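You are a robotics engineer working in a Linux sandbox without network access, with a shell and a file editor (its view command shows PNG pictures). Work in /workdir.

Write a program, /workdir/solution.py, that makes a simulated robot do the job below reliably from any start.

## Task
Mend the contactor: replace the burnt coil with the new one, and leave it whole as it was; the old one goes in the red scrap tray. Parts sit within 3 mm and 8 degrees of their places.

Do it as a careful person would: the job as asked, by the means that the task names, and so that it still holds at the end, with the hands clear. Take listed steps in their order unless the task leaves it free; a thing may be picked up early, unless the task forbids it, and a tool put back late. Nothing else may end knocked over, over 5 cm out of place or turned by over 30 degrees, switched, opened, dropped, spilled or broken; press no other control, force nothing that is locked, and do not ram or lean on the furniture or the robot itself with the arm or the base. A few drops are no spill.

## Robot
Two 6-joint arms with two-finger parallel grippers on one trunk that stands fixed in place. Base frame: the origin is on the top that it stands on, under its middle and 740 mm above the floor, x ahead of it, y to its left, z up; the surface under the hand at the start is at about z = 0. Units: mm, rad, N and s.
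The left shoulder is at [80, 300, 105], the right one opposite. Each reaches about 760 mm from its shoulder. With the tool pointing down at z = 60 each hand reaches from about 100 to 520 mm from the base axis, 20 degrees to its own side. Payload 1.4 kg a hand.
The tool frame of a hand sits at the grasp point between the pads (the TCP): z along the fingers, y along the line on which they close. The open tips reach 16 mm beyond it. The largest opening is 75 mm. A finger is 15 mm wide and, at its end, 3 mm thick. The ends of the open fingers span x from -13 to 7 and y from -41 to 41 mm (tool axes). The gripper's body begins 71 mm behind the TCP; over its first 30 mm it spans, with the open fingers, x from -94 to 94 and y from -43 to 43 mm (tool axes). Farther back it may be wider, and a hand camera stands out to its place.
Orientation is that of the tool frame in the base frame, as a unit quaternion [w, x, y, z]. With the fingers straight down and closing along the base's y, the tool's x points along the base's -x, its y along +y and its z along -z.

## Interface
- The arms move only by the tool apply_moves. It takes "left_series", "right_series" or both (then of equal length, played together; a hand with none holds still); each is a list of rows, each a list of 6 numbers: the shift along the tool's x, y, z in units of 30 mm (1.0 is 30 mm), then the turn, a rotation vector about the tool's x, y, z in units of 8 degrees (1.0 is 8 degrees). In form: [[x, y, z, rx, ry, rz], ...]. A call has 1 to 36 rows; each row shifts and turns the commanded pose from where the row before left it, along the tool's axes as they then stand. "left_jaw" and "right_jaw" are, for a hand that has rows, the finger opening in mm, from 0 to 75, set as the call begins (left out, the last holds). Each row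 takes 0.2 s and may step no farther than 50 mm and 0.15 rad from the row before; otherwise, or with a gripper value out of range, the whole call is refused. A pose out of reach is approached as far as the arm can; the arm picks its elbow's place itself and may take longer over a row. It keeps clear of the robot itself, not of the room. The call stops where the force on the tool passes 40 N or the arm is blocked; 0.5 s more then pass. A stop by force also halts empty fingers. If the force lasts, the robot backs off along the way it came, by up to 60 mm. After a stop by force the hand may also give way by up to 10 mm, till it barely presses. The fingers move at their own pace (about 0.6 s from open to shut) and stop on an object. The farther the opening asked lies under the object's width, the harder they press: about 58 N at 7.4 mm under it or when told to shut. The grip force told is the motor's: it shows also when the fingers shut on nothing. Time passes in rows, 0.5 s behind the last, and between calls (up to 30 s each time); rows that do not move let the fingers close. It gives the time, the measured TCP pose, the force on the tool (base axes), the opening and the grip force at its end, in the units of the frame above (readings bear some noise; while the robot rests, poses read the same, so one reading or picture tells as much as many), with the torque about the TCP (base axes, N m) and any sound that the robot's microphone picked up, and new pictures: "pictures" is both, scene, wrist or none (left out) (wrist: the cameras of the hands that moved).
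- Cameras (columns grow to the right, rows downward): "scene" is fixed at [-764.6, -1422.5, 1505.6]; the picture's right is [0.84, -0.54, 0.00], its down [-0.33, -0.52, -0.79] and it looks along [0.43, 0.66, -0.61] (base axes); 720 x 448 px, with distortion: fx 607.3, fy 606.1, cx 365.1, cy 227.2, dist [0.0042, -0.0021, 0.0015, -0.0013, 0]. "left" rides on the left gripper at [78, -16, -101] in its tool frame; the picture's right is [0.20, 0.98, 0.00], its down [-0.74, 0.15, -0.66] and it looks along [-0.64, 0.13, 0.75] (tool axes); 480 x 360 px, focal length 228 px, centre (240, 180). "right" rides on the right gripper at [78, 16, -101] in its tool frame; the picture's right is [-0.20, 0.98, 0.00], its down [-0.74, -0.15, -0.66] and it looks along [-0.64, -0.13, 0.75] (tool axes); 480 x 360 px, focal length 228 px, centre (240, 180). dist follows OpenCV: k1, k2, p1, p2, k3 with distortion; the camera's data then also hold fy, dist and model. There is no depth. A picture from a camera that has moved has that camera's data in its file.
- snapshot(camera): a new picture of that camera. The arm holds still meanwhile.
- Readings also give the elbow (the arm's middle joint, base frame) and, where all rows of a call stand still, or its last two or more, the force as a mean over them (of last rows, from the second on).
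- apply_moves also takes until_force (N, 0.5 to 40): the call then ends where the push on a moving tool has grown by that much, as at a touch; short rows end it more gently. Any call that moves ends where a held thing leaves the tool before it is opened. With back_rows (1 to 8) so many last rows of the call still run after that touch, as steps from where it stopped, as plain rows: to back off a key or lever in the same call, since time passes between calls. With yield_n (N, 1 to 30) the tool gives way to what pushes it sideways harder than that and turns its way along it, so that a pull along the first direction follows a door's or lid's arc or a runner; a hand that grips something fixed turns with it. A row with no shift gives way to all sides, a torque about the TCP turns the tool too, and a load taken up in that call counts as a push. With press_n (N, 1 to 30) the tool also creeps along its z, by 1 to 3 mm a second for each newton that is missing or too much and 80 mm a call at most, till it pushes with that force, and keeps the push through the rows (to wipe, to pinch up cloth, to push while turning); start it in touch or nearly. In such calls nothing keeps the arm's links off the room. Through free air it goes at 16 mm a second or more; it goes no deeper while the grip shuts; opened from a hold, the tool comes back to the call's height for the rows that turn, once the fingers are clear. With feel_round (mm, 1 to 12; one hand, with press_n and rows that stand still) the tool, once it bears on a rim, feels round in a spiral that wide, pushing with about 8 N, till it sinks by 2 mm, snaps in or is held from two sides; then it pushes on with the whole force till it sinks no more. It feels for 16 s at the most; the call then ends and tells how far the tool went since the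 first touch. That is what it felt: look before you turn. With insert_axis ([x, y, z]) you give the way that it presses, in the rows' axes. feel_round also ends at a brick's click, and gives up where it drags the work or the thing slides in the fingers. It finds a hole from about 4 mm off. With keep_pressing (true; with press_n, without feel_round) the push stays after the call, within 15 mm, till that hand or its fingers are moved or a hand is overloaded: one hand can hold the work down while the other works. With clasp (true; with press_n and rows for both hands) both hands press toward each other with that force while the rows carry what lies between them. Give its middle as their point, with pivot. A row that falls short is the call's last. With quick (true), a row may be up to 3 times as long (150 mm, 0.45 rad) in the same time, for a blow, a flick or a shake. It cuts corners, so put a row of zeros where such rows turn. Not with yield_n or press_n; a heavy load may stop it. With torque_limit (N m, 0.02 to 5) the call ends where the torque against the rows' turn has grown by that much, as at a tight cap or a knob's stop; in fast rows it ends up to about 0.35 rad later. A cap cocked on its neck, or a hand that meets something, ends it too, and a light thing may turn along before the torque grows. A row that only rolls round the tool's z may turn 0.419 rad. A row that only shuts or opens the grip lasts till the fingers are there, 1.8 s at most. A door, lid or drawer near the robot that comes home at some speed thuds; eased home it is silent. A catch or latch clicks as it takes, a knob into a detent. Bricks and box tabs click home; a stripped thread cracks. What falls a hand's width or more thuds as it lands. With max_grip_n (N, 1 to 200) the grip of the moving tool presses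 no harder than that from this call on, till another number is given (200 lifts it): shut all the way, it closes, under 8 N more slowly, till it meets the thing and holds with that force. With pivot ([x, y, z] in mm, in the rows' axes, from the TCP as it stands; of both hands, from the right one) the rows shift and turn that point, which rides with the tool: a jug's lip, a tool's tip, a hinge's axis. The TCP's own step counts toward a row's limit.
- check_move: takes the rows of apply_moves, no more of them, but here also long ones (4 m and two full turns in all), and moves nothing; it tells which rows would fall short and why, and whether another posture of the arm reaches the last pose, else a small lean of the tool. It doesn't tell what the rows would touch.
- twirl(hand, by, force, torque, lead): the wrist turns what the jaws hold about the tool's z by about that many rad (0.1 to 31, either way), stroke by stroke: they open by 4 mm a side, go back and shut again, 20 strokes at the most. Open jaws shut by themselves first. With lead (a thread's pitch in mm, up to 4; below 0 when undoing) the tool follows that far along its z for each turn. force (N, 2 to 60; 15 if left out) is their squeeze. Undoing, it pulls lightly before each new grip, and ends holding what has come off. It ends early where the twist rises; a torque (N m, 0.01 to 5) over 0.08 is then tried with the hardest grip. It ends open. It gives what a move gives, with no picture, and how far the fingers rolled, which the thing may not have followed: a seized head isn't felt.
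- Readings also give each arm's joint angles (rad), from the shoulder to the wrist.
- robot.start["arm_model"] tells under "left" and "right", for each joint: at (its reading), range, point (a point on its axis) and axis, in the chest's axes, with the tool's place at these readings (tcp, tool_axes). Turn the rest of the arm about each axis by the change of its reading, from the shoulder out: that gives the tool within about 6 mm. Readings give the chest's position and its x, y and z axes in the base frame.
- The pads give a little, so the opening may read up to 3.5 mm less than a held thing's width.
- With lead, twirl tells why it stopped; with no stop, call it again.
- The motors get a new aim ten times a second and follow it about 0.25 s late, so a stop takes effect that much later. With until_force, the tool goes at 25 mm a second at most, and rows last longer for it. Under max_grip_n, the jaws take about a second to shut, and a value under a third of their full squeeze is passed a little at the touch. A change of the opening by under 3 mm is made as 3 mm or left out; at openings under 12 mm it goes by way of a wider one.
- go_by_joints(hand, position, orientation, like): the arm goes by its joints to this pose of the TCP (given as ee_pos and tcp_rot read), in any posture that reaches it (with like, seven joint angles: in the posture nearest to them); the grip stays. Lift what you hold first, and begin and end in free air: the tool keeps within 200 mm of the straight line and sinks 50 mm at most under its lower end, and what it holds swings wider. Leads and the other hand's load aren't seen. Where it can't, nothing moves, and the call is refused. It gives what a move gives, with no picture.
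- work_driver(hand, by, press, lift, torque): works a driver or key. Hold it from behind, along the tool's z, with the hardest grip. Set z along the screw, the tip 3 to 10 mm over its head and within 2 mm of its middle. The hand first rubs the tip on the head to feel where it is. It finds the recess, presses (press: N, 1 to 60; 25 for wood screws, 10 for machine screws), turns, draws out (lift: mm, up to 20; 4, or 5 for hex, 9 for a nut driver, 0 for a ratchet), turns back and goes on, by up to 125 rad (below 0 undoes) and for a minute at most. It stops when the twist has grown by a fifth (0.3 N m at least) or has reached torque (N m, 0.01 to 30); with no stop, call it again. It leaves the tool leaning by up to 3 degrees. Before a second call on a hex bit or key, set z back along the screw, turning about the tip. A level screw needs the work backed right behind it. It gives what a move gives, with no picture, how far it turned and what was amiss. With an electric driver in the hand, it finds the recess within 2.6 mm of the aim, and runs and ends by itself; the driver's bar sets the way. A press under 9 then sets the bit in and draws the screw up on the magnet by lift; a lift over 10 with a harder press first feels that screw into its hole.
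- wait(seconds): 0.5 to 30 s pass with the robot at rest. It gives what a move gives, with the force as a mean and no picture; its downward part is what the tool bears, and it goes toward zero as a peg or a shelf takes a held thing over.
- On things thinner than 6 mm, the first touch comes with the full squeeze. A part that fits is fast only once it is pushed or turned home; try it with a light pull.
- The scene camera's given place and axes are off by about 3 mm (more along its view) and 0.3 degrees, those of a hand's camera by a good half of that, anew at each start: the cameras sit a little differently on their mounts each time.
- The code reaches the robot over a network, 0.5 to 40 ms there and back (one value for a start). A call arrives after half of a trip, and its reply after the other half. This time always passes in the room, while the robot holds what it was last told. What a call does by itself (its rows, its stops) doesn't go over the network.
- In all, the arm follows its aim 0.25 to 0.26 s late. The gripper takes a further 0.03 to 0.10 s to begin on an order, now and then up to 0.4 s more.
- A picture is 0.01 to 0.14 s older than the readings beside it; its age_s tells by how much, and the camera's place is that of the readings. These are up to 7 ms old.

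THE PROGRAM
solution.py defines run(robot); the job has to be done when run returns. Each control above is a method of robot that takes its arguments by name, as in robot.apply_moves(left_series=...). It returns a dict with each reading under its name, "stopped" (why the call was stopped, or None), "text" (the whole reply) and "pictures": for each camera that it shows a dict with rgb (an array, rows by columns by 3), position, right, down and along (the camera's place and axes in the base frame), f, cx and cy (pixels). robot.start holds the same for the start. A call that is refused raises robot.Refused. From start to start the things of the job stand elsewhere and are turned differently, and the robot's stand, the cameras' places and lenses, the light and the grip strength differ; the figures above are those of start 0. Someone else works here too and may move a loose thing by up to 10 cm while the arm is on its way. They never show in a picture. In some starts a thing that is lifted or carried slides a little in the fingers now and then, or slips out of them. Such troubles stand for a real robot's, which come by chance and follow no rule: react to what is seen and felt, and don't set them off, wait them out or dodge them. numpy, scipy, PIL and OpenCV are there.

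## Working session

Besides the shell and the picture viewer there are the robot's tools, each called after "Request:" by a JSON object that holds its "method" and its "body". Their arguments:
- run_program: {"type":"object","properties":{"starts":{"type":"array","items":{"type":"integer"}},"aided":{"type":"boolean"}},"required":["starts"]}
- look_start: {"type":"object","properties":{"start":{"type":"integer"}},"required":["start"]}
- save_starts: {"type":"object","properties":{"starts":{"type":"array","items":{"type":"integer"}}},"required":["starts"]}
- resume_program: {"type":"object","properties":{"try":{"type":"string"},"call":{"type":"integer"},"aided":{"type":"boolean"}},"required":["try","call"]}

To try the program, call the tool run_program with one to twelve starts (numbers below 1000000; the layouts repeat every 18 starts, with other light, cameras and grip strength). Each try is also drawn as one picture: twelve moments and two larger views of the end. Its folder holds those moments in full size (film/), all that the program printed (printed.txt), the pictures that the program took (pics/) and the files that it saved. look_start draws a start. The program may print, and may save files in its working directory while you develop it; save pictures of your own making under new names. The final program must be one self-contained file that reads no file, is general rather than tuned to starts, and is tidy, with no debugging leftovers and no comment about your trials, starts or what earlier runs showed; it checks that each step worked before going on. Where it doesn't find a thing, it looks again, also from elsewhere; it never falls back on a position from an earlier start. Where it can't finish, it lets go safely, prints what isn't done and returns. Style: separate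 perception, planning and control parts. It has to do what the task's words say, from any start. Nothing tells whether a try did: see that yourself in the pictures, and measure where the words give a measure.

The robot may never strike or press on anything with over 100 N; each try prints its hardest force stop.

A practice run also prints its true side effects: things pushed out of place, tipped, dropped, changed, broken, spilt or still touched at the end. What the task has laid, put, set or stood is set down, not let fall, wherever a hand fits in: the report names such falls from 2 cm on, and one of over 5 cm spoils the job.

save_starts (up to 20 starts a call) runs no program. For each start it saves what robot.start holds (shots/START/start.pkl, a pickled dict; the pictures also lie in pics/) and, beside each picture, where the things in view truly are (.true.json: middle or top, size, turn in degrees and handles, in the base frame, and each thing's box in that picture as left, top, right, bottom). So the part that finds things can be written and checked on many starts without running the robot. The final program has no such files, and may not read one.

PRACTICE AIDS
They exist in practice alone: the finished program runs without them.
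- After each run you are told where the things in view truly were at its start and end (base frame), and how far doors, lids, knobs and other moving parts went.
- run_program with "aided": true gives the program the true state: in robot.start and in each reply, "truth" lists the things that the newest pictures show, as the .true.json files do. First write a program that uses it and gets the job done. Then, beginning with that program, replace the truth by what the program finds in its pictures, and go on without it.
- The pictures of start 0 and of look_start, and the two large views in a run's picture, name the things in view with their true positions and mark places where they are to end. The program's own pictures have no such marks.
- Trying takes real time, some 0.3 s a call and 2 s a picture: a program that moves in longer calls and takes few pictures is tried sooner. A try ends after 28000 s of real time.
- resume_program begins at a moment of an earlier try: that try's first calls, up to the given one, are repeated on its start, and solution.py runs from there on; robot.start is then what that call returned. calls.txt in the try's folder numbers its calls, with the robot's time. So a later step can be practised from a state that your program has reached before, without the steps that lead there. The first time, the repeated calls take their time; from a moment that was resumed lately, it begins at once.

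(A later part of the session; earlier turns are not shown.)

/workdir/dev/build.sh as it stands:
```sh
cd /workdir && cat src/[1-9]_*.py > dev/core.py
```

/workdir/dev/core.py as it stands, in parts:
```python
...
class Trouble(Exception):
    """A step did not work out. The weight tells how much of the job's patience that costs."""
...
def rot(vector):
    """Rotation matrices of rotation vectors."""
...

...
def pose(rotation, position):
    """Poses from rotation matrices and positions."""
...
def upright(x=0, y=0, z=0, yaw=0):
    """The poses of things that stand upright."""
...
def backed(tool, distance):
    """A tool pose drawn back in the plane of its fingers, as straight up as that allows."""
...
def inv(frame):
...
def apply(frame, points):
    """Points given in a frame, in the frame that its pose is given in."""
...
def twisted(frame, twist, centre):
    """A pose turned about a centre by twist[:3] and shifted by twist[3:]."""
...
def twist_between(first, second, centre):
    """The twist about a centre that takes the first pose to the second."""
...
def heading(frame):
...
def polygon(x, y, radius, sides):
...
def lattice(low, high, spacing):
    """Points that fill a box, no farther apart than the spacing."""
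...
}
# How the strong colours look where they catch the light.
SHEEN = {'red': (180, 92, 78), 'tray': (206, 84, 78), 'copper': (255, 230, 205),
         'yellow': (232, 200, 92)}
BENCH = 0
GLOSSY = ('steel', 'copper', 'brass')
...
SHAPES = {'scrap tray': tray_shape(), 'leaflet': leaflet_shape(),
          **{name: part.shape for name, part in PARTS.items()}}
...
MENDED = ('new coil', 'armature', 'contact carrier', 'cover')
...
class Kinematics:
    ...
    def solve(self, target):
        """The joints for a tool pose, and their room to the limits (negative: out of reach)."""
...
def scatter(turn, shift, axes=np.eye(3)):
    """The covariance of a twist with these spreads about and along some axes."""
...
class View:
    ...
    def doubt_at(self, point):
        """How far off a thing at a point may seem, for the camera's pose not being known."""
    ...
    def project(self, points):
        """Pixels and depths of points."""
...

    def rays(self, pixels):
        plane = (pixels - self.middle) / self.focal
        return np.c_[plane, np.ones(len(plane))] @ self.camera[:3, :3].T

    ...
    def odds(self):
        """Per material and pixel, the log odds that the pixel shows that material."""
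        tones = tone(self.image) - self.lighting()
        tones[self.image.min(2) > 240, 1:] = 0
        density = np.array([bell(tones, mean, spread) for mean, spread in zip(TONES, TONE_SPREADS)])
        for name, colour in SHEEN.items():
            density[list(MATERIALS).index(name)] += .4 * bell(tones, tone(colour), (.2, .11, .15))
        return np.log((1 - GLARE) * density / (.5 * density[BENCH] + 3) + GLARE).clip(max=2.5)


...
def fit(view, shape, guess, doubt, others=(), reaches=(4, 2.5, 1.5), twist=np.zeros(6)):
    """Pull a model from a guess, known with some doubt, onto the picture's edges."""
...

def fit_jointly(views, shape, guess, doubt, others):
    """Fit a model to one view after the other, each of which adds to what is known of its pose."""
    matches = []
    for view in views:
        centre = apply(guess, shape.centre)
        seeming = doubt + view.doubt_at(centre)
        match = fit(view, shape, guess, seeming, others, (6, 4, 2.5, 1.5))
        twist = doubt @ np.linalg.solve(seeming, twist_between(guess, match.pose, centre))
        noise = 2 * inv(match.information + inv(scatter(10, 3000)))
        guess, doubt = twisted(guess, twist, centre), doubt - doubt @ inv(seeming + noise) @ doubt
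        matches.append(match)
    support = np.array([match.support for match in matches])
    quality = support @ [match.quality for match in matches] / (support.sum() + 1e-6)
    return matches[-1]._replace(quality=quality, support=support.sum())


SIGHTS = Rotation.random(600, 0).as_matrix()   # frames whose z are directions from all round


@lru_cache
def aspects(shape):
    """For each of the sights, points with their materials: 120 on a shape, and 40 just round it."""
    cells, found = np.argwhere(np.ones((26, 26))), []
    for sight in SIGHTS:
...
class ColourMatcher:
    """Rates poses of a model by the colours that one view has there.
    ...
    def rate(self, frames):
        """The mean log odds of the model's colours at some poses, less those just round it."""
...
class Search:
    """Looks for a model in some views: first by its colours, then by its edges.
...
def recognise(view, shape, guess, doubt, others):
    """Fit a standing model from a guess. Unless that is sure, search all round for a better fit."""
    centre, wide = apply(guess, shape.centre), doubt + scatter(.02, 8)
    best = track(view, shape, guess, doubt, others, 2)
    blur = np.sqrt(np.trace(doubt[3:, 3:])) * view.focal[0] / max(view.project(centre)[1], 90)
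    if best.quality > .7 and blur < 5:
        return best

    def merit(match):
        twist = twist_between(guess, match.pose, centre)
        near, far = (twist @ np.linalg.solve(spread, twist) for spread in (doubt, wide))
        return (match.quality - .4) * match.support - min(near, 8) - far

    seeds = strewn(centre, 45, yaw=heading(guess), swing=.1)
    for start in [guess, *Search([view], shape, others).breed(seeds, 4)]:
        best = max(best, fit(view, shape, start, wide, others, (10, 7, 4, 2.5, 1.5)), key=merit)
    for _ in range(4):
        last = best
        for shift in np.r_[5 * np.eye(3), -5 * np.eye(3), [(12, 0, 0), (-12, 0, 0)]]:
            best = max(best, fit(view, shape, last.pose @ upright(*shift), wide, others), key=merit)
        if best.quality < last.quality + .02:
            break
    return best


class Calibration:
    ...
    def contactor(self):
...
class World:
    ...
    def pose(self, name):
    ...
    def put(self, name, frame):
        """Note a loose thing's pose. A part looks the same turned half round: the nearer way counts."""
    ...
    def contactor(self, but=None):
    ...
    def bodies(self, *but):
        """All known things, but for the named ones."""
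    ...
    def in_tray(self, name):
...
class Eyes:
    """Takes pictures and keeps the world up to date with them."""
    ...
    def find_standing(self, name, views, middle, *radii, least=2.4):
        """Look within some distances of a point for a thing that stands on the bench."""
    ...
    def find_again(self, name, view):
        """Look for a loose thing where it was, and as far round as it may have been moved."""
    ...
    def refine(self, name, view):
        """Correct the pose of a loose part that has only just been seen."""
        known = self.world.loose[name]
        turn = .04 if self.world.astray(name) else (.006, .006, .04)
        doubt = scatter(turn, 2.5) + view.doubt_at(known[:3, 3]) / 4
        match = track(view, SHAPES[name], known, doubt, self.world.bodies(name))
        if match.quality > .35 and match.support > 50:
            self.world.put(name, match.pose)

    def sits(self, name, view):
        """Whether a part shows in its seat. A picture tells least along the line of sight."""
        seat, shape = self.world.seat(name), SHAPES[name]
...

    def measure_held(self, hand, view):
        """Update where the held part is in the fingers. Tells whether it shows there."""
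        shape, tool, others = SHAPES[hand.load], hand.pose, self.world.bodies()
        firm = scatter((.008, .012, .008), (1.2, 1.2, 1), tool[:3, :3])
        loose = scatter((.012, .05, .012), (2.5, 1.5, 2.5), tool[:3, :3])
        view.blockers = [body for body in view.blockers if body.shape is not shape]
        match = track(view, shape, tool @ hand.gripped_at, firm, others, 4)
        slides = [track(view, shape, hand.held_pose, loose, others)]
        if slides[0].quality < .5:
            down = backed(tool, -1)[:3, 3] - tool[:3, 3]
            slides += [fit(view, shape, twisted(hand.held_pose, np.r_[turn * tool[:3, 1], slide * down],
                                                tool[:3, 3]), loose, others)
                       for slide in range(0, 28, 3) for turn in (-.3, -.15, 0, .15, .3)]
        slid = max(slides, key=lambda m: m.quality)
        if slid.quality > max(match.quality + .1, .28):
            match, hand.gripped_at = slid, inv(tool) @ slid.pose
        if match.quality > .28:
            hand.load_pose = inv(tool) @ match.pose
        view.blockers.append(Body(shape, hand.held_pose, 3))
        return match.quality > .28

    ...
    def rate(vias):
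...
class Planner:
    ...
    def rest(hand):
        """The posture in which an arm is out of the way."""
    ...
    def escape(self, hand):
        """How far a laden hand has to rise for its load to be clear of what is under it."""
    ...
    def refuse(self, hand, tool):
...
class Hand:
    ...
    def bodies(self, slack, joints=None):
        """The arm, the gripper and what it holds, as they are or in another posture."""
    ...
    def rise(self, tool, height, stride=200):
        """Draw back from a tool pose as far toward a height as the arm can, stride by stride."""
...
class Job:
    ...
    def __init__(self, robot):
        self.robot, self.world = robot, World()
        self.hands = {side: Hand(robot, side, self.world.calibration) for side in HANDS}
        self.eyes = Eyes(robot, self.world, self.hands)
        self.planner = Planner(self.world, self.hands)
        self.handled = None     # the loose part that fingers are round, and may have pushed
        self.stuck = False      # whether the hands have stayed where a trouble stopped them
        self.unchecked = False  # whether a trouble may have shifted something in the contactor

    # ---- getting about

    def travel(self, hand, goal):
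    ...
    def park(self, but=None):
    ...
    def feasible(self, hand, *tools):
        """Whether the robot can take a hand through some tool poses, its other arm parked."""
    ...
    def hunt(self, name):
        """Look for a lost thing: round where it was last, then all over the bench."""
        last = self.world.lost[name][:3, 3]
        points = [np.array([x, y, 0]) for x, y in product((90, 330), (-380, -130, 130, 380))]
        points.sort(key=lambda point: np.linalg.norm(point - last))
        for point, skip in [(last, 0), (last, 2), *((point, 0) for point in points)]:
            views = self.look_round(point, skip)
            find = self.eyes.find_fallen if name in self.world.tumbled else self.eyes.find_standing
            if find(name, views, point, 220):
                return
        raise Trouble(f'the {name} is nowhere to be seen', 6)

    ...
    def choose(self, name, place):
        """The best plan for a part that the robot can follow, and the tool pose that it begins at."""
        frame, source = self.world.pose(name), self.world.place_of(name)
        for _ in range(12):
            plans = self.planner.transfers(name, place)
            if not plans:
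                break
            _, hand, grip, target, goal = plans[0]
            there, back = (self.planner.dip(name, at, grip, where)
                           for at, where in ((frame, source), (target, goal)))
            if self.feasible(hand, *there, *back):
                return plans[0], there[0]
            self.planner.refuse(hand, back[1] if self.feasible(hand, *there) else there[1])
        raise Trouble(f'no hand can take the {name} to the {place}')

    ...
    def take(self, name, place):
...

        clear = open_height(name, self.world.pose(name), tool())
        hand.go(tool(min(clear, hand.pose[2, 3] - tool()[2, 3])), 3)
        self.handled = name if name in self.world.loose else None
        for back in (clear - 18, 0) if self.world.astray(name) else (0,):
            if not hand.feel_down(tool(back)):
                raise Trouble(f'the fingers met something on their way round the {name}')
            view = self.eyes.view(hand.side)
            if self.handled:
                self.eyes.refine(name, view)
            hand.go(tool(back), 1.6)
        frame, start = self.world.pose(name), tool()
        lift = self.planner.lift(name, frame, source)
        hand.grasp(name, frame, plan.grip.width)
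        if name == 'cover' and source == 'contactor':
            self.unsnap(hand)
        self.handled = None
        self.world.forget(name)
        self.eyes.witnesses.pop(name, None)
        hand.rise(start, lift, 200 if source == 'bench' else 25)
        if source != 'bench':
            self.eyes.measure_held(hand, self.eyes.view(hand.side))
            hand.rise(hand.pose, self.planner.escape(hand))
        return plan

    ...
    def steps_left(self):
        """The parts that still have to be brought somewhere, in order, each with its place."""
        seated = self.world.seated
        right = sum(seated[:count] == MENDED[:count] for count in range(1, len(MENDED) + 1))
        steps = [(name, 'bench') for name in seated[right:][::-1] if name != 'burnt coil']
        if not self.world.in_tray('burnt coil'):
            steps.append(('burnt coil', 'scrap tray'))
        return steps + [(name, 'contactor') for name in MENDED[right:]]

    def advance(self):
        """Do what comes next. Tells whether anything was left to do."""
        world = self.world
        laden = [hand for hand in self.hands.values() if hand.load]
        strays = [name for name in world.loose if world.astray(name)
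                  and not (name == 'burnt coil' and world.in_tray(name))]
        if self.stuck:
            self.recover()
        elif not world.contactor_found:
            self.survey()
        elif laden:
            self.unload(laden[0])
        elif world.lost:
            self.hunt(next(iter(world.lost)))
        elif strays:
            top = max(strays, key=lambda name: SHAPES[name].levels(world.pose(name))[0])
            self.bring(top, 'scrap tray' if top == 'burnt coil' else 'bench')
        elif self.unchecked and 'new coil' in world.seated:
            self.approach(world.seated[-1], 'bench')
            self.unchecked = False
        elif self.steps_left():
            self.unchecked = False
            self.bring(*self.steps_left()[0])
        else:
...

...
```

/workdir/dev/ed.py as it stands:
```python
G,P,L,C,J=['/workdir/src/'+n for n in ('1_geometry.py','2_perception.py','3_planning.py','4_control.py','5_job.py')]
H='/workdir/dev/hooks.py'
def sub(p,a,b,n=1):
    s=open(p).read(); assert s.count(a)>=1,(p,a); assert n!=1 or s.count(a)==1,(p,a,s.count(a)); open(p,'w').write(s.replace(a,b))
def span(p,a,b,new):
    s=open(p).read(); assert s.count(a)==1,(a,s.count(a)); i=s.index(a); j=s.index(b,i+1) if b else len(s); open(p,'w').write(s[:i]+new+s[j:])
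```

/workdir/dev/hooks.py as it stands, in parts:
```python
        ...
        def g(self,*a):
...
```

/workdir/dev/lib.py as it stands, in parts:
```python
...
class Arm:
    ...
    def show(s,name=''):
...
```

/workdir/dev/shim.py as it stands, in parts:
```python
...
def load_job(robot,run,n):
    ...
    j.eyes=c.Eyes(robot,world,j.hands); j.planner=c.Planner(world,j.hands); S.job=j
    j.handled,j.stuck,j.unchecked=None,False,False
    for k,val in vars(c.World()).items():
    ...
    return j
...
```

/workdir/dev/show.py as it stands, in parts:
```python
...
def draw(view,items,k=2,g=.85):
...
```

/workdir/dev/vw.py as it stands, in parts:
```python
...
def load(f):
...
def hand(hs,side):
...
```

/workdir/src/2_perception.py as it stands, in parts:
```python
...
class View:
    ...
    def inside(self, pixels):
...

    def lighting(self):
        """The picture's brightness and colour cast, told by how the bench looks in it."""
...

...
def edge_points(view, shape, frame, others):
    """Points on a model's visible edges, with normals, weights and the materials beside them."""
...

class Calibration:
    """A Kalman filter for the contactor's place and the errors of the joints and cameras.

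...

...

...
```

```bash
cd /workdir/dev && export OMP_NUM_THREADS=1 OPENBLAS_NUM_THREADS=1 && cp core.py core_025.py && cat > t.py <<'E'
from ed import *
sub(G,'''# How the strong colours look where they catch the light.
SHEEN = {'red': (180, 92, 78), 'tray': (206, 84, 78), 'copper': (255, 230, 205),
         'yellow': (232, 200, 92)}
''','''# How materials may also look: where they catch the light, or the red glow of the tray.
SHEENS = (('red', (180, 92, 78)), ('tray', (206, 84, 78)), ('copper', (255, 230, 205)),
          ('yellow', (232, 200, 92)), ('burnt', (76, 60, 49)), ('burnt', (29, 13, 11)))
''')
sub(P,"for name, colour in SHEEN.items():","for name, colour in SHEENS:")
span(P,"def fit_jointly(","SIGHTS = ",'''def fit_jointly(views, shape, guess, doubt, others):
    """Fit a model to one view after the other, each of which adds to what is known of its pose.

    The last view has to bear the others out, unless it shows too little."""
    matches = []
    for view in views:
        centre = apply(guess, shape.centre)
        seeming = doubt + view.doubt_at(centre)
        longest = max(6, shape.size * view.scale_at(centre) / 13)
        reaches = [reach for reach in (14, 9, 6, 4, 2.5, 1.5) if reach <= longest]
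        match = fit(view, shape, guess, seeming, others, reaches)
        twist = doubt @ np.linalg.solve(seeming, twist_between(guess, match.pose, centre))
        noise = 2 * inv(match.information + inv(scatter(10, 3000)))
        guess, doubt = twisted(guess, twist, centre), doubt - doubt @ inv(seeming + noise) @ doubt
        matches.append(match)
    support = np.array([match.support for match in matches])
    quality = support @ [match.quality for match in matches] / (support.sum() + 1e-6)
    if support[-1] > 60:
        quality = min(quality, 2 * matches[-1].quality)
    return matches[-1]._replace(quality=quality, support=support.sum())


''')
sub(P,'''    def rays(self, pixels):''','''    def scale_at(self, point):
        """Pixels per mm at a point."""
        return self.focal[0] / max(self.project(point)[1], 90)

    def rays(self, pixels):''')
sub(P,"blur = np.sqrt(np.trace(doubt[3:, 3:])) * view.focal[0] / max(view.project(centre)[1], 90)","blur = np.sqrt(np.trace(doubt[3:, 3:])) * view.scale_at(centre)")
sub(P,'''        """Correct the pose of a loose part that has only just been seen."""''','''        """Correct the pose of a part that has only just been seen. Tells whether it is still there."""''')
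sub(P,'''            self.world.put(name, match.pose)

    def sits(''','''            self.world.put(name, match.pose)
        return match.quality > .15 or match.support < 80

    def sits(''')
span(P,"        if slides[0].quality < .5:","        slid = max(",'''        if slides[0].quality < .5:
            slides += [fit(view, shape, frame, loose, others) for frame in self._slides(hand, view)]
''')
sub(P,'''    def measure_held(self''','''    def _slides(self, hand, view):
        """Poses into which the held part may have slid: straight down, or anyhow between the pads
        if the colours speak for that."""
        tool, last = hand.pose, hand.load_pose
        down = apply(inv(tool), backed(tool, -1)[:3, 3])
        straight = [tool @ pose(rot([0, turn, 0]), slide * down) @ last
                    for turn, slide in product((-.3, -.15, 0, .15, .3), range(0, 28, 3))]
        turn, x, z = lattice((-24, -24, -6), (24, 24, 39), 3).T
        anyhow = tool @ pose(rot(np.outer(turn, (0, .025, 0))), np.c_[x, 0 * x, z]) @ last
        scores = ColourMatcher(view, SHAPES[hand.load], (), self.world.bodies()).rate(anyhow)
        return [*straight, *anyhow[scores.argsort()[-20:]]]

    def measure_held(self''')
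sub(J,'''            if self.handled:
                self.eyes.refine(name, view)
''','''            if self.handled and not self.eyes.refine(name, view):
                raise Trouble(f'the {name} does not show between the fingers')
''')
sub(J,'''        if source != 'bench':
            self.eyes.measure_held(hand, self.eyes.view(hand.side))
            hand.rise(hand.pose, self.planner.escape(hand))
''','''        self.eyes.measure_held(hand, self.eyes.view(hand.side))
        hand.rise(hand.pose, self.planner.escape(hand))
''')
sub(J,'''            self.planner.refuse(hand, back[1] if self.feasible(hand, *there) else there[1])
''','''            if np.abs(hand.joints - self.planner.rest(hand)).max() < .2:
                self.planner.refuse(hand, back[1] if self.feasible(hand, *there) else there[1])
            self.park()
''')
sub(J,'''            find = self.eyes.find_fallen if name in self.world.tumbled else self.eyes.find_standing
            if find(name, views, point, 220):
                return
''','''            if 'scrap tray' in self.world.loose:
                tray = self.world.pose('scrap tray')[:3, 3]
                self.eyes.find_standing('scrap tray', views, tray, 130, least=4.5)
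            find = self.eyes.find_fallen if name in self.world.tumbled else self.eyes.find_standing
            if find(name, views, point, 220):
                return
        self.put_off |= {name} & {'burnt coil'}
''')
sub(J,'''shifted something in the contactor

''','''shifted something in the contactor
        self.put_off = set()    # lost things that can wait till the contactor is whole

''')
span(J,"        if not self.world.in_tray('burnt coil'):\n            steps.append","    def advance",'''        scrap = [('burnt coil', 'scrap tray')] * (not self.world.in_tray('burnt coil'))
        fill = [(name, 'contactor') for name in MENDED[right:]]
        return steps + (fill + scrap if 'burnt coil' in self.world.lost else scrap + fill)

''')
sub(J,'''        strays = [name for name in world.loose if''','''        missed = [name for name in world.lost if name not in self.put_off or world.seated == MENDED]
        strays = [name for name in world.loose if''')
sub(J,'''        elif world.lost:
            self.hunt(next(iter(world.lost)))''','''        elif missed:
            self.hunt(missed[0])''')
E
python t.py && sh build.sh && python heldcheck.py 025_start15:304 025_start15:310 && cat > t2.py <<'E'
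import pickle,glob,sys,numpy as np,cv2,types,time
import core as c, vw
from core import *
np.set_printoptions(precision=1,suppress=True)
last=[]
_l=Search.locate
def loc(s,*a,**k):
    r=_l(s,*a,**k); last.append(r); return r
Search.locate=loc
name,tname,pat={'t':('scrap tray','red scrap tray','*loc_scrap_tray_25*'),'b':('burnt coil','burnt coil','*loc_burnt_coil_[23]?.*')}[sys.argv[1]]
for f in sorted(glob.glob('/workdir/runs/02[45]*/ov/'+pat)):
    run=f.split('/ov')[0]; g=glob.glob(f"{run}/vw/{f.split('/')[-1][:3]}_*")[0]
    v,w,h,t=vw.load(g); Ct=pickle.load(open(g,'rb'))['C']
    if tname not in t or Ct is None: continue
    T=w.calibration.contactor@inv(Ct)@upright(*t[tname]['centre'][:2],0,heading(Ct))
    last.clear(); e=Eyes(None,w,{}); ok=e.find_again(name,v); s=max(last,key=lambda s:s.merit); R=inv(T)@s.match.pose
    print(g[14:],ok,R[:3,3],round(np.degrees(heading(R))),f'merit {s.merit:.1f} score {s.score:.2f} q {s.match.quality:.2f} n {s.match.support:.0f}',flush=True)
E
python t2.py t > /tmp/t.txt & python t2.py b > /tmp/b.txt; wait; cat /tmp/t.txt /tmp/b.txt
```

```text
025_start15/vw/304_right.pkl cover True SLID ['0.19/514', '0.23/539'] [  0.  -17.8   0.6] [12.4  0.6 28. ] err [6.1 1.3 2.2] tilt 18.1 true 1
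025_start15/vw/310_right.pkl cover True SLID ['0.36/440', '0.36/439'] [-0.2  5.5 -0.3] [15.6  0.3 -0.3] err [ 1.1 -1.3  2.5] tilt 6.6 true 7
024_start1/vw/117_right.pkl True [-1.1 -3.  -0.8] 0 merit 6.0 score 1.28 q 0.89 n 225
024_start11/vw/094_right.pkl True [ 5.4 -2.7 -3.7] 180 merit 5.4 score 1.32 q 0.75 n 278
024_start11/vw/146_right.pkl True [-6.4 -3.7 -1.4] 180 merit 5.6 score 1.29 q 0.84 n 191
024_start11/vw/170_right.pkl True [-1.9 -4.2  0.1] 0 merit 5.6 score 1.20 q 0.82 n 271
024_start12/vw/088_right.pkl True [-2.6 -5.8 -3.7] 0 merit 5.7 score 1.21 q 0.84 n 252
024_start13/vw/095_right.pkl True [-0.4  2.2 -5. ] 0 merit 5.4 score 1.04 q 0.81 n 285
024_start14/vw/111_right.pkl True [-5.4 -4.3 -3.8] 0 merit 5.8 score 1.27 q 0.86 n 235
024_start16/vw/093_right.pkl True [-8.  -5.7 -1.1] 0 merit 5.8 score 1.37 q 0.81 n 293
024_start2/vw/095_right.pkl True [-1.5  3.3 -4.7] 0 merit 5.2 score 1.26 q 0.74 n 254
024_start2/vw/097_right.pkl True [-2.1 -1.  -5.1] 0 merit 5.8 score 1.13 q 0.94 n 148
024_start2/vw/122_right.pkl True [-0.8  0.4 -3.8] 0 merit 6.1 score 1.30 q 0.88 n 279
024_start3/vw/100_right.pkl True [-0.5 -2.2 -0.9] 0 merit 5.7 score 1.21 q 0.85 n 227
024_start4/vw/095_right.pkl True [-0.2 -4.  -4.6] 180 merit 5.5 score 1.25 q 0.80 n 245
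024_start7/vw/096_right.pkl True [-1.1  0.2 -2.9] 0 merit 5.3 score 1.05 q 0.80 n 243
024_start8/vw/088_right.pkl True [-6.7  0.4 -2.9] 0 merit 5.7 score 1.26 q 0.83 n 261
024_start9/vw/092_right.pkl True [ 1.3  4.7 -6.1] 0 merit 5.9 score 1.26 q 0.87 n 239
025_start0/vw/114_right.pkl True [ 0.4  1.4 -2.5] 0 merit 6.0 score 1.32 q 0.87 n 251
025_start10/vw/115_right.pkl True [-0.2  4.5 -7. ] 0 merit 6.3 score 1.34 q 0.93 n 264
025_start15/vw/102_right.pkl True [-3.8 -0.4 -3.4] 0 merit 5.4 score 1.20 q 0.78 n 256
025_start17/vw/105_right.pkl True [-6.7 -4.6 -5.6] 0 merit 5.9 score 1.41 q 0.82 n 300
025_start2/vw/116_right.pkl True [-1.3  3.3 -7.9] 0 merit 5.2 score 1.24 q 0.73 n 252
025_start20/vw/115_right.pkl True [ 1.   1.2 -8. ] 0 merit 4.9 score 1.25 q 0.67 n 305
025_start20/vw/121_right.pkl True [ 0.9  2.4 -7.3] 0 merit 5.5 score 1.17 q 0.81 n 228
025_start25/vw/114_right.pkl True [-2.3 -3.1 -1.1] 0 merit 5.2 score 1.31 q 0.72 n 260
025_start29/vw/115_right.pkl True [-2.8 -0.9 -1. ] 0 merit 5.7 score 1.39 q 0.78 n 332
025_start32/vw/226_right.pkl True [-4.7 -3.8 -5.4] 0 merit 5.7 score 1.43 q 0.79 n 253
025_start5/vw/106_right.pkl True [-1.5 -4.7 -5.8] -180 merit 5.1 score 1.29 q 0.70 n 283
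025_start53/vw/108_right.pkl True [-7.6 -8.1 -3.4] 0 merit 5.0 score 1.35 q 0.68 n 304
025_start6/vw/114_right.pkl True [-0.9  0.1 -2.9] 0 merit 5.7 score 1.22 q 0.85 n 221
024_start1/vw/125_right.pkl True [-0.9 -3.1  3.9] -90 merit 5.9 score 2.02 q 0.74 n 200
024_start11/vw/107_right.pkl True [-1.6 -1.5  2.7] 121 merit 5.4 score 2.19 q 0.62 n 204
024_start11/vw/138_right.pkl True [-0.6 -4.6  4. ] 121 merit 6.1 score 2.16 q 0.75 n 210
024_start11/vw/160_right.pkl True [ 0.  -2.4  1.3] -179 merit 5.3 score 2.07 q 0.61 n 207
024_start11/vw/163_right.pkl True [-0.6 -2.9  2.1] 1 merit 5.3 score 1.97 q 0.63 n 213
024_start11/vw/177_right.pkl True [-1.8 -2.3  6.9] 90 merit 5.2 score 1.42 q 0.72 n 209
024_start12/vw/096_right.pkl True [-2.4 -2.9  3.6] 90 merit 5.6 score 1.83 q 0.72 n 201
024_start13/vw/103_right.pkl True [-0.   1.6  0. ] -91 merit 5.3 score 1.95 q 0.64 n 205
024_start14/vw/119_right.pkl True [-3.7 -3.8  1.3] -90 merit 4.7 score 1.67 q 0.57 n 204
024_start16/vw/101_right.pkl True [-7.2 -4.5  2.7] 90 merit 5.5 score 1.78 q 0.71 n 208
024_start2/vw/111_right.pkl True [ 0.4 -0.9 -0. ] 28 merit 5.7 score 1.73 q 0.75 n 231
024_start2/vw/114_right.pkl True [ 0.2 -1.1  0.3] 28 merit 6.0 score 1.97 q 0.77 n 212
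024_start2/vw/130_right.pkl True [ 0.5 -0.8  0.7] -91 merit 5.4 score 1.94 q 0.67 n 200
024_start3/vw/109_right.pkl True [-1.2 -2.7  2.6] -90 merit 5.7 score 2.05 q 0.69 n 201
024_start4/vw/102_right.pkl True [-7.4 -3.   2.3] 90 merit 5.2 score 1.68 q 0.67 n 203
024_start7/vw/104_right.pkl True [-2.2  0.7  3.5] 90 merit 4.7 score 1.62 q 0.60 n 205
024_start8/vw/096_right.pkl True [-6.   1.8  0.9] -90 merit 5.6 score 1.69 q 0.76 n 207
024_start9/vw/099_right.pkl True [-0.4  3.3  1.3] -91 merit 5.4 score 1.93 q 0.66 n 206
025_start0/vw/125_right.pkl True [0.4 0.2 2.8] -91 merit 5.3 score 1.98 q 0.64 n 197
025_start10/vw/126_right.pkl True [-1.4  3.3  0.3] 86 merit 5.6 score 1.98 q 0.69 n 201
025_start15/vw/113_right.pkl True [-3.6 -0.7  3.4] -90 merit 6.0 score 1.76 q 0.80 n 204
025_start17/vw/117_right.pkl True [-5.5 -3.4 -1.1] 91 merit 5.5 score 1.76 q 0.72 n 201
025_start2/vw/128_right.pkl True [-0.1  3.4 -1.2] -91 merit 5.1 score 1.93 q 0.60 n 222
025_start20/vw/132_right.pkl True [ 0.7  0.6 -0.3] -90 merit 5.5 score 2.02 q 0.65 n 222
025_start25/vw/125_right.pkl True [-1.9 -4.3  1.1] 90 merit 5.3 score 1.87 q 0.67 n 174
025_start29/vw/127_right.pkl True [-2.6 -0.5  2.1] -89 merit 4.9 score 1.69 q 0.62 n 188
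025_start32/vw/238_right.pkl True [-4.4 -4.7 -2.9] -89 merit 5.3 score 1.67 q 0.70 n 173
025_start5/vw/117_right.pkl True [-8.4 -4.1  1.4] 90 merit 3.5 score 0.93 q 0.49 n 196
025_start53/vw/120_right.pkl True [-5.5 -6.8 -1.8] 91 merit 5.0 score 1.75 q 0.64 n 176
025_start6/vw/124_right.pkl True [-0.2 -0.   1.5] -90 merit 5.3 score 1.98 q 0.64 n 203
```

```bash
cd /workdir/dev && export OMP_NUM_THREADS=1 OPENBLAS_NUM_THREADS=1 && cat > t3.py <<'E'
from vw import *
from core import *
import time
np.set_printoptions(precision=1,suppress=True,linewidth=200)
f='/workdir/runs/025_start15/vw/304_right.pkl'
v,w,hs,truth=load(f); h=hand(hs,v.side); sh=SHAPES[h.load]
v.blockers=[b for b in v.blockers if b.shape is not sh]
e=Eyes(None,w,{}); fr=e._slides(h,v)[50:]
tool=h.pose; before=tool@h.load_pose
loose = scatter((.012, .05, .012), (2.5, 1.5, 2.5), tool[:3, :3])
cm=ColourMatcher(v,sh,(),w.bodies())
def d(T):
    tw=twist_between(before,T,apply(before,sh.centre)); R=tool[:3,:3]; return np.r_[np.degrees(tw[:3]@R)[1],(tw[3:]@R)[[0,2]]]
for T in fr[::-1]:
    a=fit(v,sh,T,loose,w.bodies()); b=fit(v,sh,T,loose,w.bodies(),(9,6,4,2.5,1.5))
    print(d(T),f'{cm.rate(T[None])[0]:.2f}',d(a.pose),f'{a.quality:.2f}',d(b.pose),f'{b.quality:.2f} {cm.rate(b.pose[None])[0]:.2f}')
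E
python t3.py
```

```text
[-12.9   9.7  39. ] 1.35 [-14.   10.5  37.6] 0.32 [-16.4   8.9  41. ] 0.37 1.30
[-12.9  18.7  33. ] 1.35 [-10.6  19.3  32.4] 0.35 [-10.8  18.8  32.9] 0.37 1.26
[-17.2  11.9  29.9] 1.34 [-17.8  12.4  28. ] 0.41 [-17.8  12.4  28. ] 0.42 1.22
[ 4.3 15.8 29.9] 1.33 [ 4.8 15.4 31.2] 0.31 [ 5.4 16.1 27.5] 0.32 1.15
[-12.9  18.7  30. ] 1.33 [-11.7  19.6  28.5] 0.36 [-6.4 23.1 26.8] 0.41 0.94
[-17.2   8.9  38.9] 1.32 [-18.3   8.4  38. ] 0.37 [-18.    8.4  38.4] 0.36 1.43
[ 8.6 16.5 38.7] 1.32 [10.1 17.2 36.8] 0.28 [ 7.1 16.1 33.8] 0.30 1.19
[-17.2   8.9  32.9] 1.31 [-16.2   9.9  31.8] 0.39 [-14.4   8.6  34.6] 0.42 1.18
[-17.2  17.9  38.9] 1.30 [-17.3  18.4  34.8] 0.34 [-17.3  18.2  34.9] 0.34 1.23
[-17.2  17.9  32.9] 1.30 [-17.7  19.5  29.7] 0.36 [-16.7  19.2  33.9] 0.35 1.19
[ 8.6 19.5 35.7] 1.28 [ 8.6 20.1 34.9] 0.28 [ 7.7 22.1 36.3] 0.40 1.01
[-17.2  11.9  26.9] 1.28 [-15.5  13.4  28.3] 0.40 [-17.9  12.4  28. ] 0.41 1.23
[-8.6  7.5 39.1] 1.27 [-7.9  8.2 38.6] 0.30 [-11.3  10.6  34.1] 0.37 1.12
[-8.6 19.5 33.1] 1.27 [-8.6 19.3 31.7] 0.39 [-5.4 22.5 27.5] 0.37 1.00
[-12.9  12.7  33. ] 1.27 [-13.3  12.7  30.5] 0.37 [-12.3  11.7  32.2] 0.35 1.22
[-17.2   8.9  29.9] 1.27 [-13.4  11.   29.9] 0.38 [-14.4   8.6  34.5] 0.41 1.19
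[-8.6  7.5 36.1] 1.26 [-7.5  7.  37.9] 0.25 [-11.5  10.5  34. ] 0.38 1.13
[-4.3 17.2 39.1] 1.26 [-1.9 17.9 37. ] 0.38 [-3.7 16.6 37.3] 0.39 1.16
[-17.2  17.9  29.9] 1.26 [-14.9  20.   28.7] 0.34 [-17.8  19.6  29.5] 0.36 1.25
[-17.2  20.9  32.9] 1.26 [-15.8  21.7  31.2] 0.40 [-15.8  21.7  31.2] 0.40 1.16
```

```bash
cd /workdir/dev && export OMP_NUM_THREADS=1 OPENBLAS_NUM_THREADS=1 && sed -i '/^for T in fr/,$d' t3.py && cat >> t3.py <<'E'
import show
res=[]
for tn,x,z in product((-.06,-.03,0,.03),(11,13,15,17),(28,30,32,34,36)):
    T=twisted(before,np.r_[tn*tool[:3,1],tool[:3,:3]@(x,0,z)],apply(before,sh.centre))
    a=fit(v,sh,T,loose,w.bodies()); res.append((a.quality,T,a))
res.sort(key=lambda r:-r[0])
for q,T,a in res[:40:4]: print(d(T),f'{cm.rate(T[None])[0]:.2f}',d(a.pose),f'{a.quality:.2f} {cm.rate(a.pose[None])[0]:.2f}')
cv2.imwrite('/tmp/v.png',show.draw(v,[(sh,res[0][2].pose,w.bodies())],2))
E
python t3.py
```

```text
[-3.4 17.  32. ] 1.06 [-1.2 19.4 28. ] 0.70 1.09
[-1.7 17.  34. ] 0.98 [-1.2 19.4 28. ] 0.69 1.09
[-3.4 15.  30. ] 1.00 [-2.3 16.6 27.8] 0.42 1.12
[ 0. 17. 30.] 1.04 [ 0.5 18.1 29.8] 0.40 1.01
[ 0. 17. 34.] 0.95 [ 0.6 18.1 29.8] 0.40 0.99
[-1.7 15.  34. ] 1.05 [ 0.4 18.  29.8] 0.40 1.02
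[-1.7 15.  36. ] 1.04 [-2.9 15.9 31.8] 0.39 1.27
[-1.7 13.  30. ] 1.01 [-0.9 13.5 28.9] 0.37 0.96
[ 0. 15. 28.] 0.99 [-1.  13.5 28.9] 0.37 0.96
[-3.4 13.  28. ] 0.97 [-2.  13.3 28.9] 0.36 1.00
```

View /tmp/v.png

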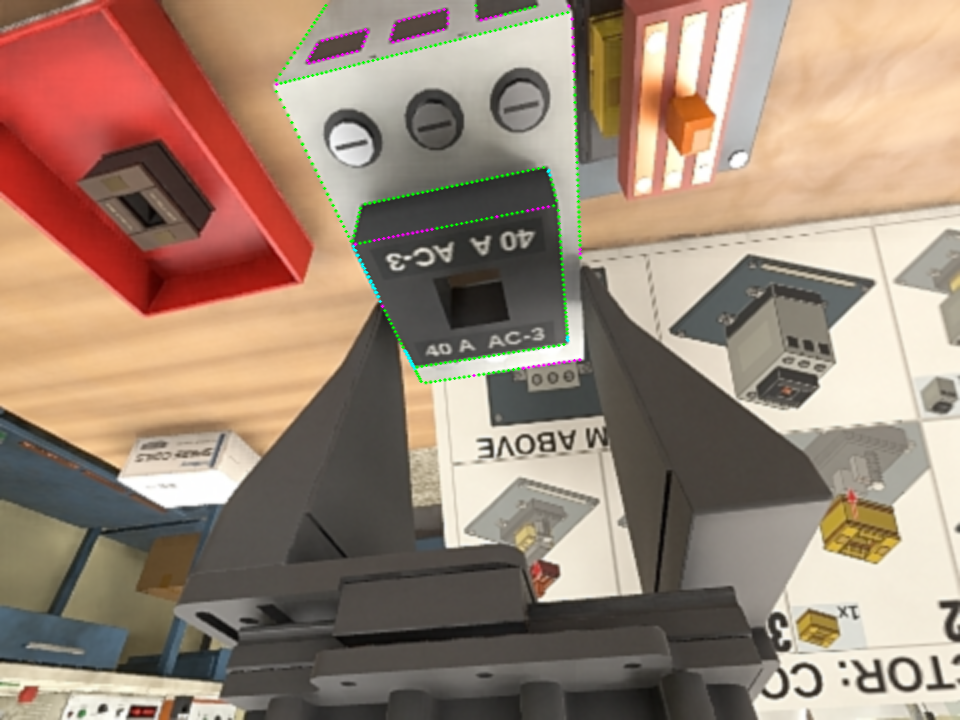

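```bash
cd /workdir/dev && export OMP_NUM_THREADS=1 OPENBLAS_NUM_THREADS=1 && cat > t.py <<'E'
from ed import *
span(P,"    def _slides(self","    def measure_held(self","")
sub(P,"self._slides(hand, view)]","slid_poses(view, shape, tool, hand.load_pose)]")
sub(P,'''class Calibration:''','''def slid_poses(view, shape, tool, held):
    """Poses into which a part may have slid from its pose in a tool's frame: straight down, or
    anyhow between the pads, if the picture has edges where its own would then be."""
    down = apply(inv(tool), backed(tool, -1)[:3, 3])
    straight = [tool @ pose(rot([0, turn, 0]), slide * down) @ held
                for turn, slide in product((-.3, -.15, 0, .15, .3), range(0, 28, 3))]
    turn, x, z = lattice((-20, -24, -6), (20, 24, 36), 2).T
    anyhow = tool @ pose(rot(np.outer(turn, (0, .02, 0))), np.c_[x, 0 * x, z]) @ held
    points = apply(inv(tool @ held), edge_points(view, shape, tool @ held, ())[0][::3])
    pixels = view.project(apply(anyhow, points))[0]
    column, row = np.clip(pixels + .5, 0, view.size - 1).astype(int).T
    scores = (view.edginess()[row, column] * view.inside(pixels).T).sum(0)
    return [*straight, *anyhow[scores.argsort()[-30:]]]


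class Calibration:''')
sub(P,'''    def lighting(self):''','''    def edginess(self):
        """A picture of how sure it is that an edge runs through each pixel, or next to it."""
        slope = np.square(np.gradient(self.image, axis=(0, 1))).sum((0, 3))
        return cv2.GaussianBlur(slope / (slope + 100), (0, 0), 1.2)

    def lighting(self):''')
E
python t.py && sh build.sh && time python heldcheck.py 025_start15:304 025_start15:310; grep -l SLID ../runs/02[1-5]*/log.txt | while read f; do r=$(basename $(dirname $f)); grep SLID $f | sed -E "s/^\[ *([0-9]+).*/$r:\1/"; done | tr '\n' ' ' > /tmp/slid.txt; wc -w /tmp/slid.txt
```

```text
025_start15/vw/304_right.pkl cover True SLID ['0.19/514', '0.23/539'] [ -0.4 -22.6   0.7] [-6.1 -0.  18.3] err [22.5  0.7 15.1] tilt 22.8 true 1
025_start15/vw/310_right.pkl cover True SLID ['0.36/440', '0.36/439'] [-0.2  5.6 -0.3] [15.6  0.3 -0.3] err [ 1.1 -1.3  2.5] tilt 6.6 true 7
30 /tmp/slid.txt
real	0m11.227s
user	0m10.695s
sys	0m0.532s
```

```bash
cd /workdir/dev && export OMP_NUM_THREADS=1 OPENBLAS_NUM_THREADS=1 && cat > t3.py <<'E'
from vw import *
from core import *
import time
np.set_printoptions(precision=1,suppress=True,linewidth=200)
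f='/workdir/runs/025_start15/vw/304_right.pkl'
view,w,hs,truth=load(f); h=hand(hs,view.side); shape=sh=SHAPES[h.load]
view.blockers=[b for b in view.blockers if b.shape is not sh]
tool=h.pose; held=h.load_pose; before=tool@held
loose = scatter((.012, .05, .012), (2.5, 1.5, 2.5), tool[:3, :3])
def d(T):
    tw=twist_between(before,T,apply(before,sh.centre)); R=tool[:3,:3]; return np.r_[np.degrees(tw[:3]@R)[1],(tw[3:]@R)[[0,2]]]
turn, x, z = lattice((-20, -24, -6), (20, 24, 36), 2).T
anyhow = tool @ pose(rot(np.outer(turn, (0, .02, 0))), np.c_[x, 0 * x, z]) @ held
mid=tool@upright(z=15)@held
pts,normals,weights,sides=edge_points(view, shape, mid, ())
points = apply(inv(mid), pts[::3]); normals=normals[::3]; weights=weights[::3]
t0=time.time()
pixels = view.project(apply(anyhow, points))[0]
column, row = np.clip(pixels + .5, 0, view.size - 1).astype(int).T
gy,gx=np.gradient(view.image,axis=(0,1))
ang=np.arange(8)*np.pi/8
for k0,bl in ((100,1.2),(100,2),(400,2)):
    tot=(gx**2+gy**2).sum(2)
    maps=np.array([cv2.GaussianBlur(((gx*np.cos(a)+gy*np.sin(a))**2).sum(2)**3/(tot+1)**2/(tot+k0),(0,0),bl) for a in ang])
    k=np.round(np.arctan2(normals[:,1],normals[:,0])/np.pi*8).astype(int)%8
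    sc=(maps[k[:,None],row,column]*view.inside(pixels).T*weights[:,None]).sum(0)
    order=sc.argsort()[::-1]
    near=[i for i,j in enumerate(order[:1500]) if np.abs(d(anyhow[j])-(-1.2,19.4,28)).max()<2.5]
    print(k0,bl,near[:5],time.time()-t0,[d(anyhow[j]) for j in order[:3]])
E
python t3.py
```

```text
100 1.2 [0, 1, 7, 18, 28] 0.74664306640625 [array([ 0., 20., 28.]), array([ 0., 20., 30.]), array([-4.6, 17.2, 28.1])]
100 2 [0, 1, 3, 6, 9] 1.132324457168579 [array([ 0., 20., 28.]), array([ 0., 20., 30.]), array([-4.6, 17.2, 28.1])]
400 2 [0, 1, 4, 8, 13] 1.52950119972229 [array([ 0., 20., 28.]), array([ 0., 20., 30.]), array([-4.6, 17.2, 28.1])]
```

```bash
cd /workdir/dev && export OMP_NUM_THREADS=1 OPENBLAS_NUM_THREADS=1 && cat > t.py <<'E'
from ed import *
span(P,"def slid_poses(","class Calibration:",'''def slid_poses(view, shape, tool, held):
    """Poses into which a part may have slid from its pose in a tool's frame: straight down, or
    anyhow between the pads, if the picture has edges where its own would then be."""
    down = apply(inv(tool), backed(tool, -1)[:3, 3])
    straight = [tool @ pose(rot([0, turn, 0]), slide * down) @ held
                for turn, slide in product((-.3, -.15, 0, .15, .3), range(0, 28, 3))]
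    turn, x, z = lattice((-20, -24, -6), (20, 24, 36), 2).T
    anyhow = tool @ pose(rot(np.outer(turn, (0, .02, 0))), np.c_[x, 0 * x, z]) @ held
    halfway = tool @ upright(z=15) @ held
    points, normals, weights = (values[::3] for values in edge_points(view, shape, halfway, ())[:3])
    pixels = view.project(apply(anyhow @ inv(halfway), points))[0]
    return [*straight, *anyhow[(view.edginess(pixels, normals) @ weights).argsort()[-20:]]]


''')
span(P,"    def edginess(self):","    def lighting(self):",'''    def edginess(self, pixels, normals):
        """How sure it is that edges with some normals run through some pixels, or next to them."""
        slopes = np.stack(np.gradient(self.image, axis=(1, 0)), -1)
        ways, whole = np.float32(polygon(0, 0, 1, 16)[:8]).T, (slopes ** 2).sum((2, 3))[..., None]
        sure = ((slopes @ ways) ** 2).sum(2) ** 3 / (whole + 1) ** 2 / (whole + 100)
        column, row = np.moveaxis(np.clip(pixels + .5, 0, self.size - 1).astype(int), -1, 0)
        way = np.abs(normals @ ways).argmax(1)
        return cv2.GaussianBlur(sure, (0, 0), 1.6)[row, column, way] * self.inside(pixels)

''')
E
python t.py && sh build.sh && (python heldcheck.py $(cut -d' ' -f1-15 /tmp/slid.txt) > /tmp/a.txt & python heldcheck.py $(cut -d' ' -f16-30 /tmp/slid.txt) > /tmp/b.txt; wait; cat /tmp/a.txt /tmp/b.txt | sed -E 's/ +/ /g; s#/vw/##; s/.pkl//')
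```

```text
021_start11064_right armature True SLID ['0.51/104', '0.66/107'] [-0. -4.6 -0. ] [-0.4 0.6 3.2] err [-0.7 -0.4 3.6] tilt 4.5 true 3
021_start2030_left cover True SLID ['0.34/552', '0.59/576'] [-0.6 -0.6 0.2] [-0.6 2.9 -0.7] err [-0.6 1. 0.7] tilt 0.6 true 1
023_start0130_right new coil True ['0.63/277', '0.63/271'] [-0.2 0.2 0.4] [ 0.2 0.9 -1. ] err [-0.9 0.1 0.4] tilt 1.2 true 1
023_start0299_right new coil True ['0.78/172', '0.79/179'] [-0.1 0.8 -0. ] [ 0.2 -0.6 0.1] err [ 1.5 -0.6 -1.1] tilt 1.0 true 6
023_start10076_right armature True ['0.50/102', '0.55/104'] [ 0. 0.2 -0.2] [-1.7 -1.8 0.1] err [-2.2 -6.3 -3.5] tilt 1.0 true 1
023_start14132_right burnt coil True SLID ['0.14/204', '0.17/203'] [-0. 1.9 0.2] [ 6.3 0.7 22.3] err [-3.5 -2.4 -1.2] tilt 1.9 true 2
023_start14160_right new coil True ['0.53/272', '0.54/272'] [-0.1 -2.9 0. ] [-0.1 0.9 0.6] err [-0.2 -0.7 1.5] tilt 2.5 true 3
023_start4030_left cover True SLID ['0.18/523', '0.30/500'] [ 0.2 -5.3 -0.2] [1.1 2.5 5.1] err [ 0.9 8.7 -0.8] tilt 4.6 true 5
024_start11152_right burnt coil True SLID ['0.32/206', '0.51/205'] [-0.2 -7.1 0.1] [-0.9 -0. 2.8] err [ 1.1 -2.1 1.4] tilt 7.0 true 7
024_start12130_right new coil True SLID ['0.18/308', '0.26/299'] [-0.3 -1.7 -0. ] [ 1.3 -0.7 12.1] err [-0.2 0.9 0.4] tilt 2.9 true 3
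024_start13116_left new coil True SLID ['0.49/251', '0.60/258'] [ 0.3 -4. -0. ] [-0.6 -1.1 1.1] err [0.1 0. 0.5] tilt 4.1 true 4
024_start13143_left armature True SLID ['0.33/100', '0.50/103'] [ 0. -4.2 -0.4] [ 1. -1.2 1.1] err [ 0.1 0.3 -0.3] tilt 4.0 true 4
024_start2348_left contact carrier True SLID ['0.44/308', '0.56/299'] [-0. 3.4 -0.3] [-0.4 0.1 0.6] err [-0.2 -0.4 -0.8] tilt 2.3 true 2
024_start2713_left cover True SLID ['0.42/523', '0.54/525'] [-1.3 3.7 0.1] [-0.2 0.7 -1.7] err [1.1 0.2 0.1] tilt 1.6 true 2
024_start2751_left cover True SLID ['0.42/542', '0.56/546'] [-0.6 3. -0.3] [ 0.6 0.3 -2. ] err [-0.3 0.2 -0. ] tilt 13.7 true 14
024_start2813_left cover True SLID ['0.37/554', '0.57/502'] [1.4 4.6 2. ] [ 0.3 -1. -3.4] err [-0.5 -1.3 1.1] tilt 9.0 true 9
025_start0114_right burnt coil True SLID ['0.30/207', '0.49/206'] [-0.2 -4.7 -0. ] [-0.7 -0.2 1.6] err [ 1.7 1.5 -0.5] tilt 4.5 true 4
025_start15212_left armature True SLID ['0.54/141', '0.67/138'] [-0.1 -6.9 -0.1] [-2.6 -1.2 3.1] err [-0.1 0.6 -2.3] tilt 25.6 true 19
025_start15304_right cover True SLID ['0.19/514', '0.23/539'] [ 0. -1.2 0.4] [19.4 0.4 28. ] err [-0.8 1.1 1. ] tilt 1.4 true 1
025_start20033_left cover True SLID ['0.32/537', '0.46/522'] [-0. -3.1 0. ] [0.9 0.7 5.2] err [-0.4 0.1 -0.9] tilt 3.2 true 3
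025_start20059_left contact carrier True SLID ['0.29/271', '0.61/278'] [ 0.1 -4.8 0.2] [0.4 0.1 2.6] err [-3.7 4.5 -2.5] tilt 4.7 true 4
025_start25225_right contact carrier True SLID ['0.46/259', '0.63/278'] [-0. -1.1 -0.3] [-0.5 -0. 0.4] err [ 0.6 -0.2 -1.1] tilt 1.2 true 0
025_start29039_right cover True SLID ['0.25/505', '0.28/502'] [-0.1 -0.1 0.1] [ 1.5 -1.3 12.5] err [ 0.7 -0.2 -1.8] tilt 0.8 true 0
025_start29041_right cover True SLID ['0.35/449', '0.61/482'] [ 0. -3.8 0. ] [-0.4 -0. 4.2] err [-9.2 -7. -2.8] tilt 3.9 true 4
025_start29140_right new coil True SLID ['0.25/301', '0.26/297'] [-0.1 -0.7 -0.5] [ 5.2 -0.4 21.5] err [-0.2 0. 0.4] tilt 0.4 true 0
025_start29175_right armature True SLID ['0.58/103', '0.71/101'] [ 0. -0.8 -0. ] [-0.4 -0.1 0.2] err [ 0.7 0.1 -0.1] tilt 1.2 true 1
025_start29231_right cover True SLID ['0.30/517', '0.70/492'] [ 0.1 -2.6 -0. ] [ 0.4 -0.1 7.1] err [1.3 1.3 0.9] tilt 2.6 true 3
025_start32373_right cover True SLID ['0.30/515', '0.65/495'] [ 0.1 -2.1 0.1] [0.7 0.3 4.6] err [ 1.7 1.3 -0.1] tilt 1.6 true 1
025_start6250_left armature True SLID ['0.36/102', '0.55/106'] [-0.1 -4. -0.2] [ 1.6 -0.8 2.4] err [ 0.1 -0.4 -0.1] tilt 3.7 true 4
025_start6342_left cover True SLID ['0.30/540', '0.42/552'] [-0.4 8.4 0.1] [ 0.9 0.1 -2.3] err [-1.5 0.1 0.3] tilt 2.8 true 3
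```

```bash
cd /workdir && echo '{"seed":1,"count":2,"p":[0.2,0.2,0.2,0.2,0.2]}' > dev/drops.json && sed -i 's/j.handled,j.stuck,j.unchecked=None,False,False/j.handled,j.stuck,j.unchecked,j.put_off=None,False,False,set()/' dev/shim.py && cat solution.py
```

```text
import sys; sys.path.insert(0,'/workdir/dev')
from shim import run
```

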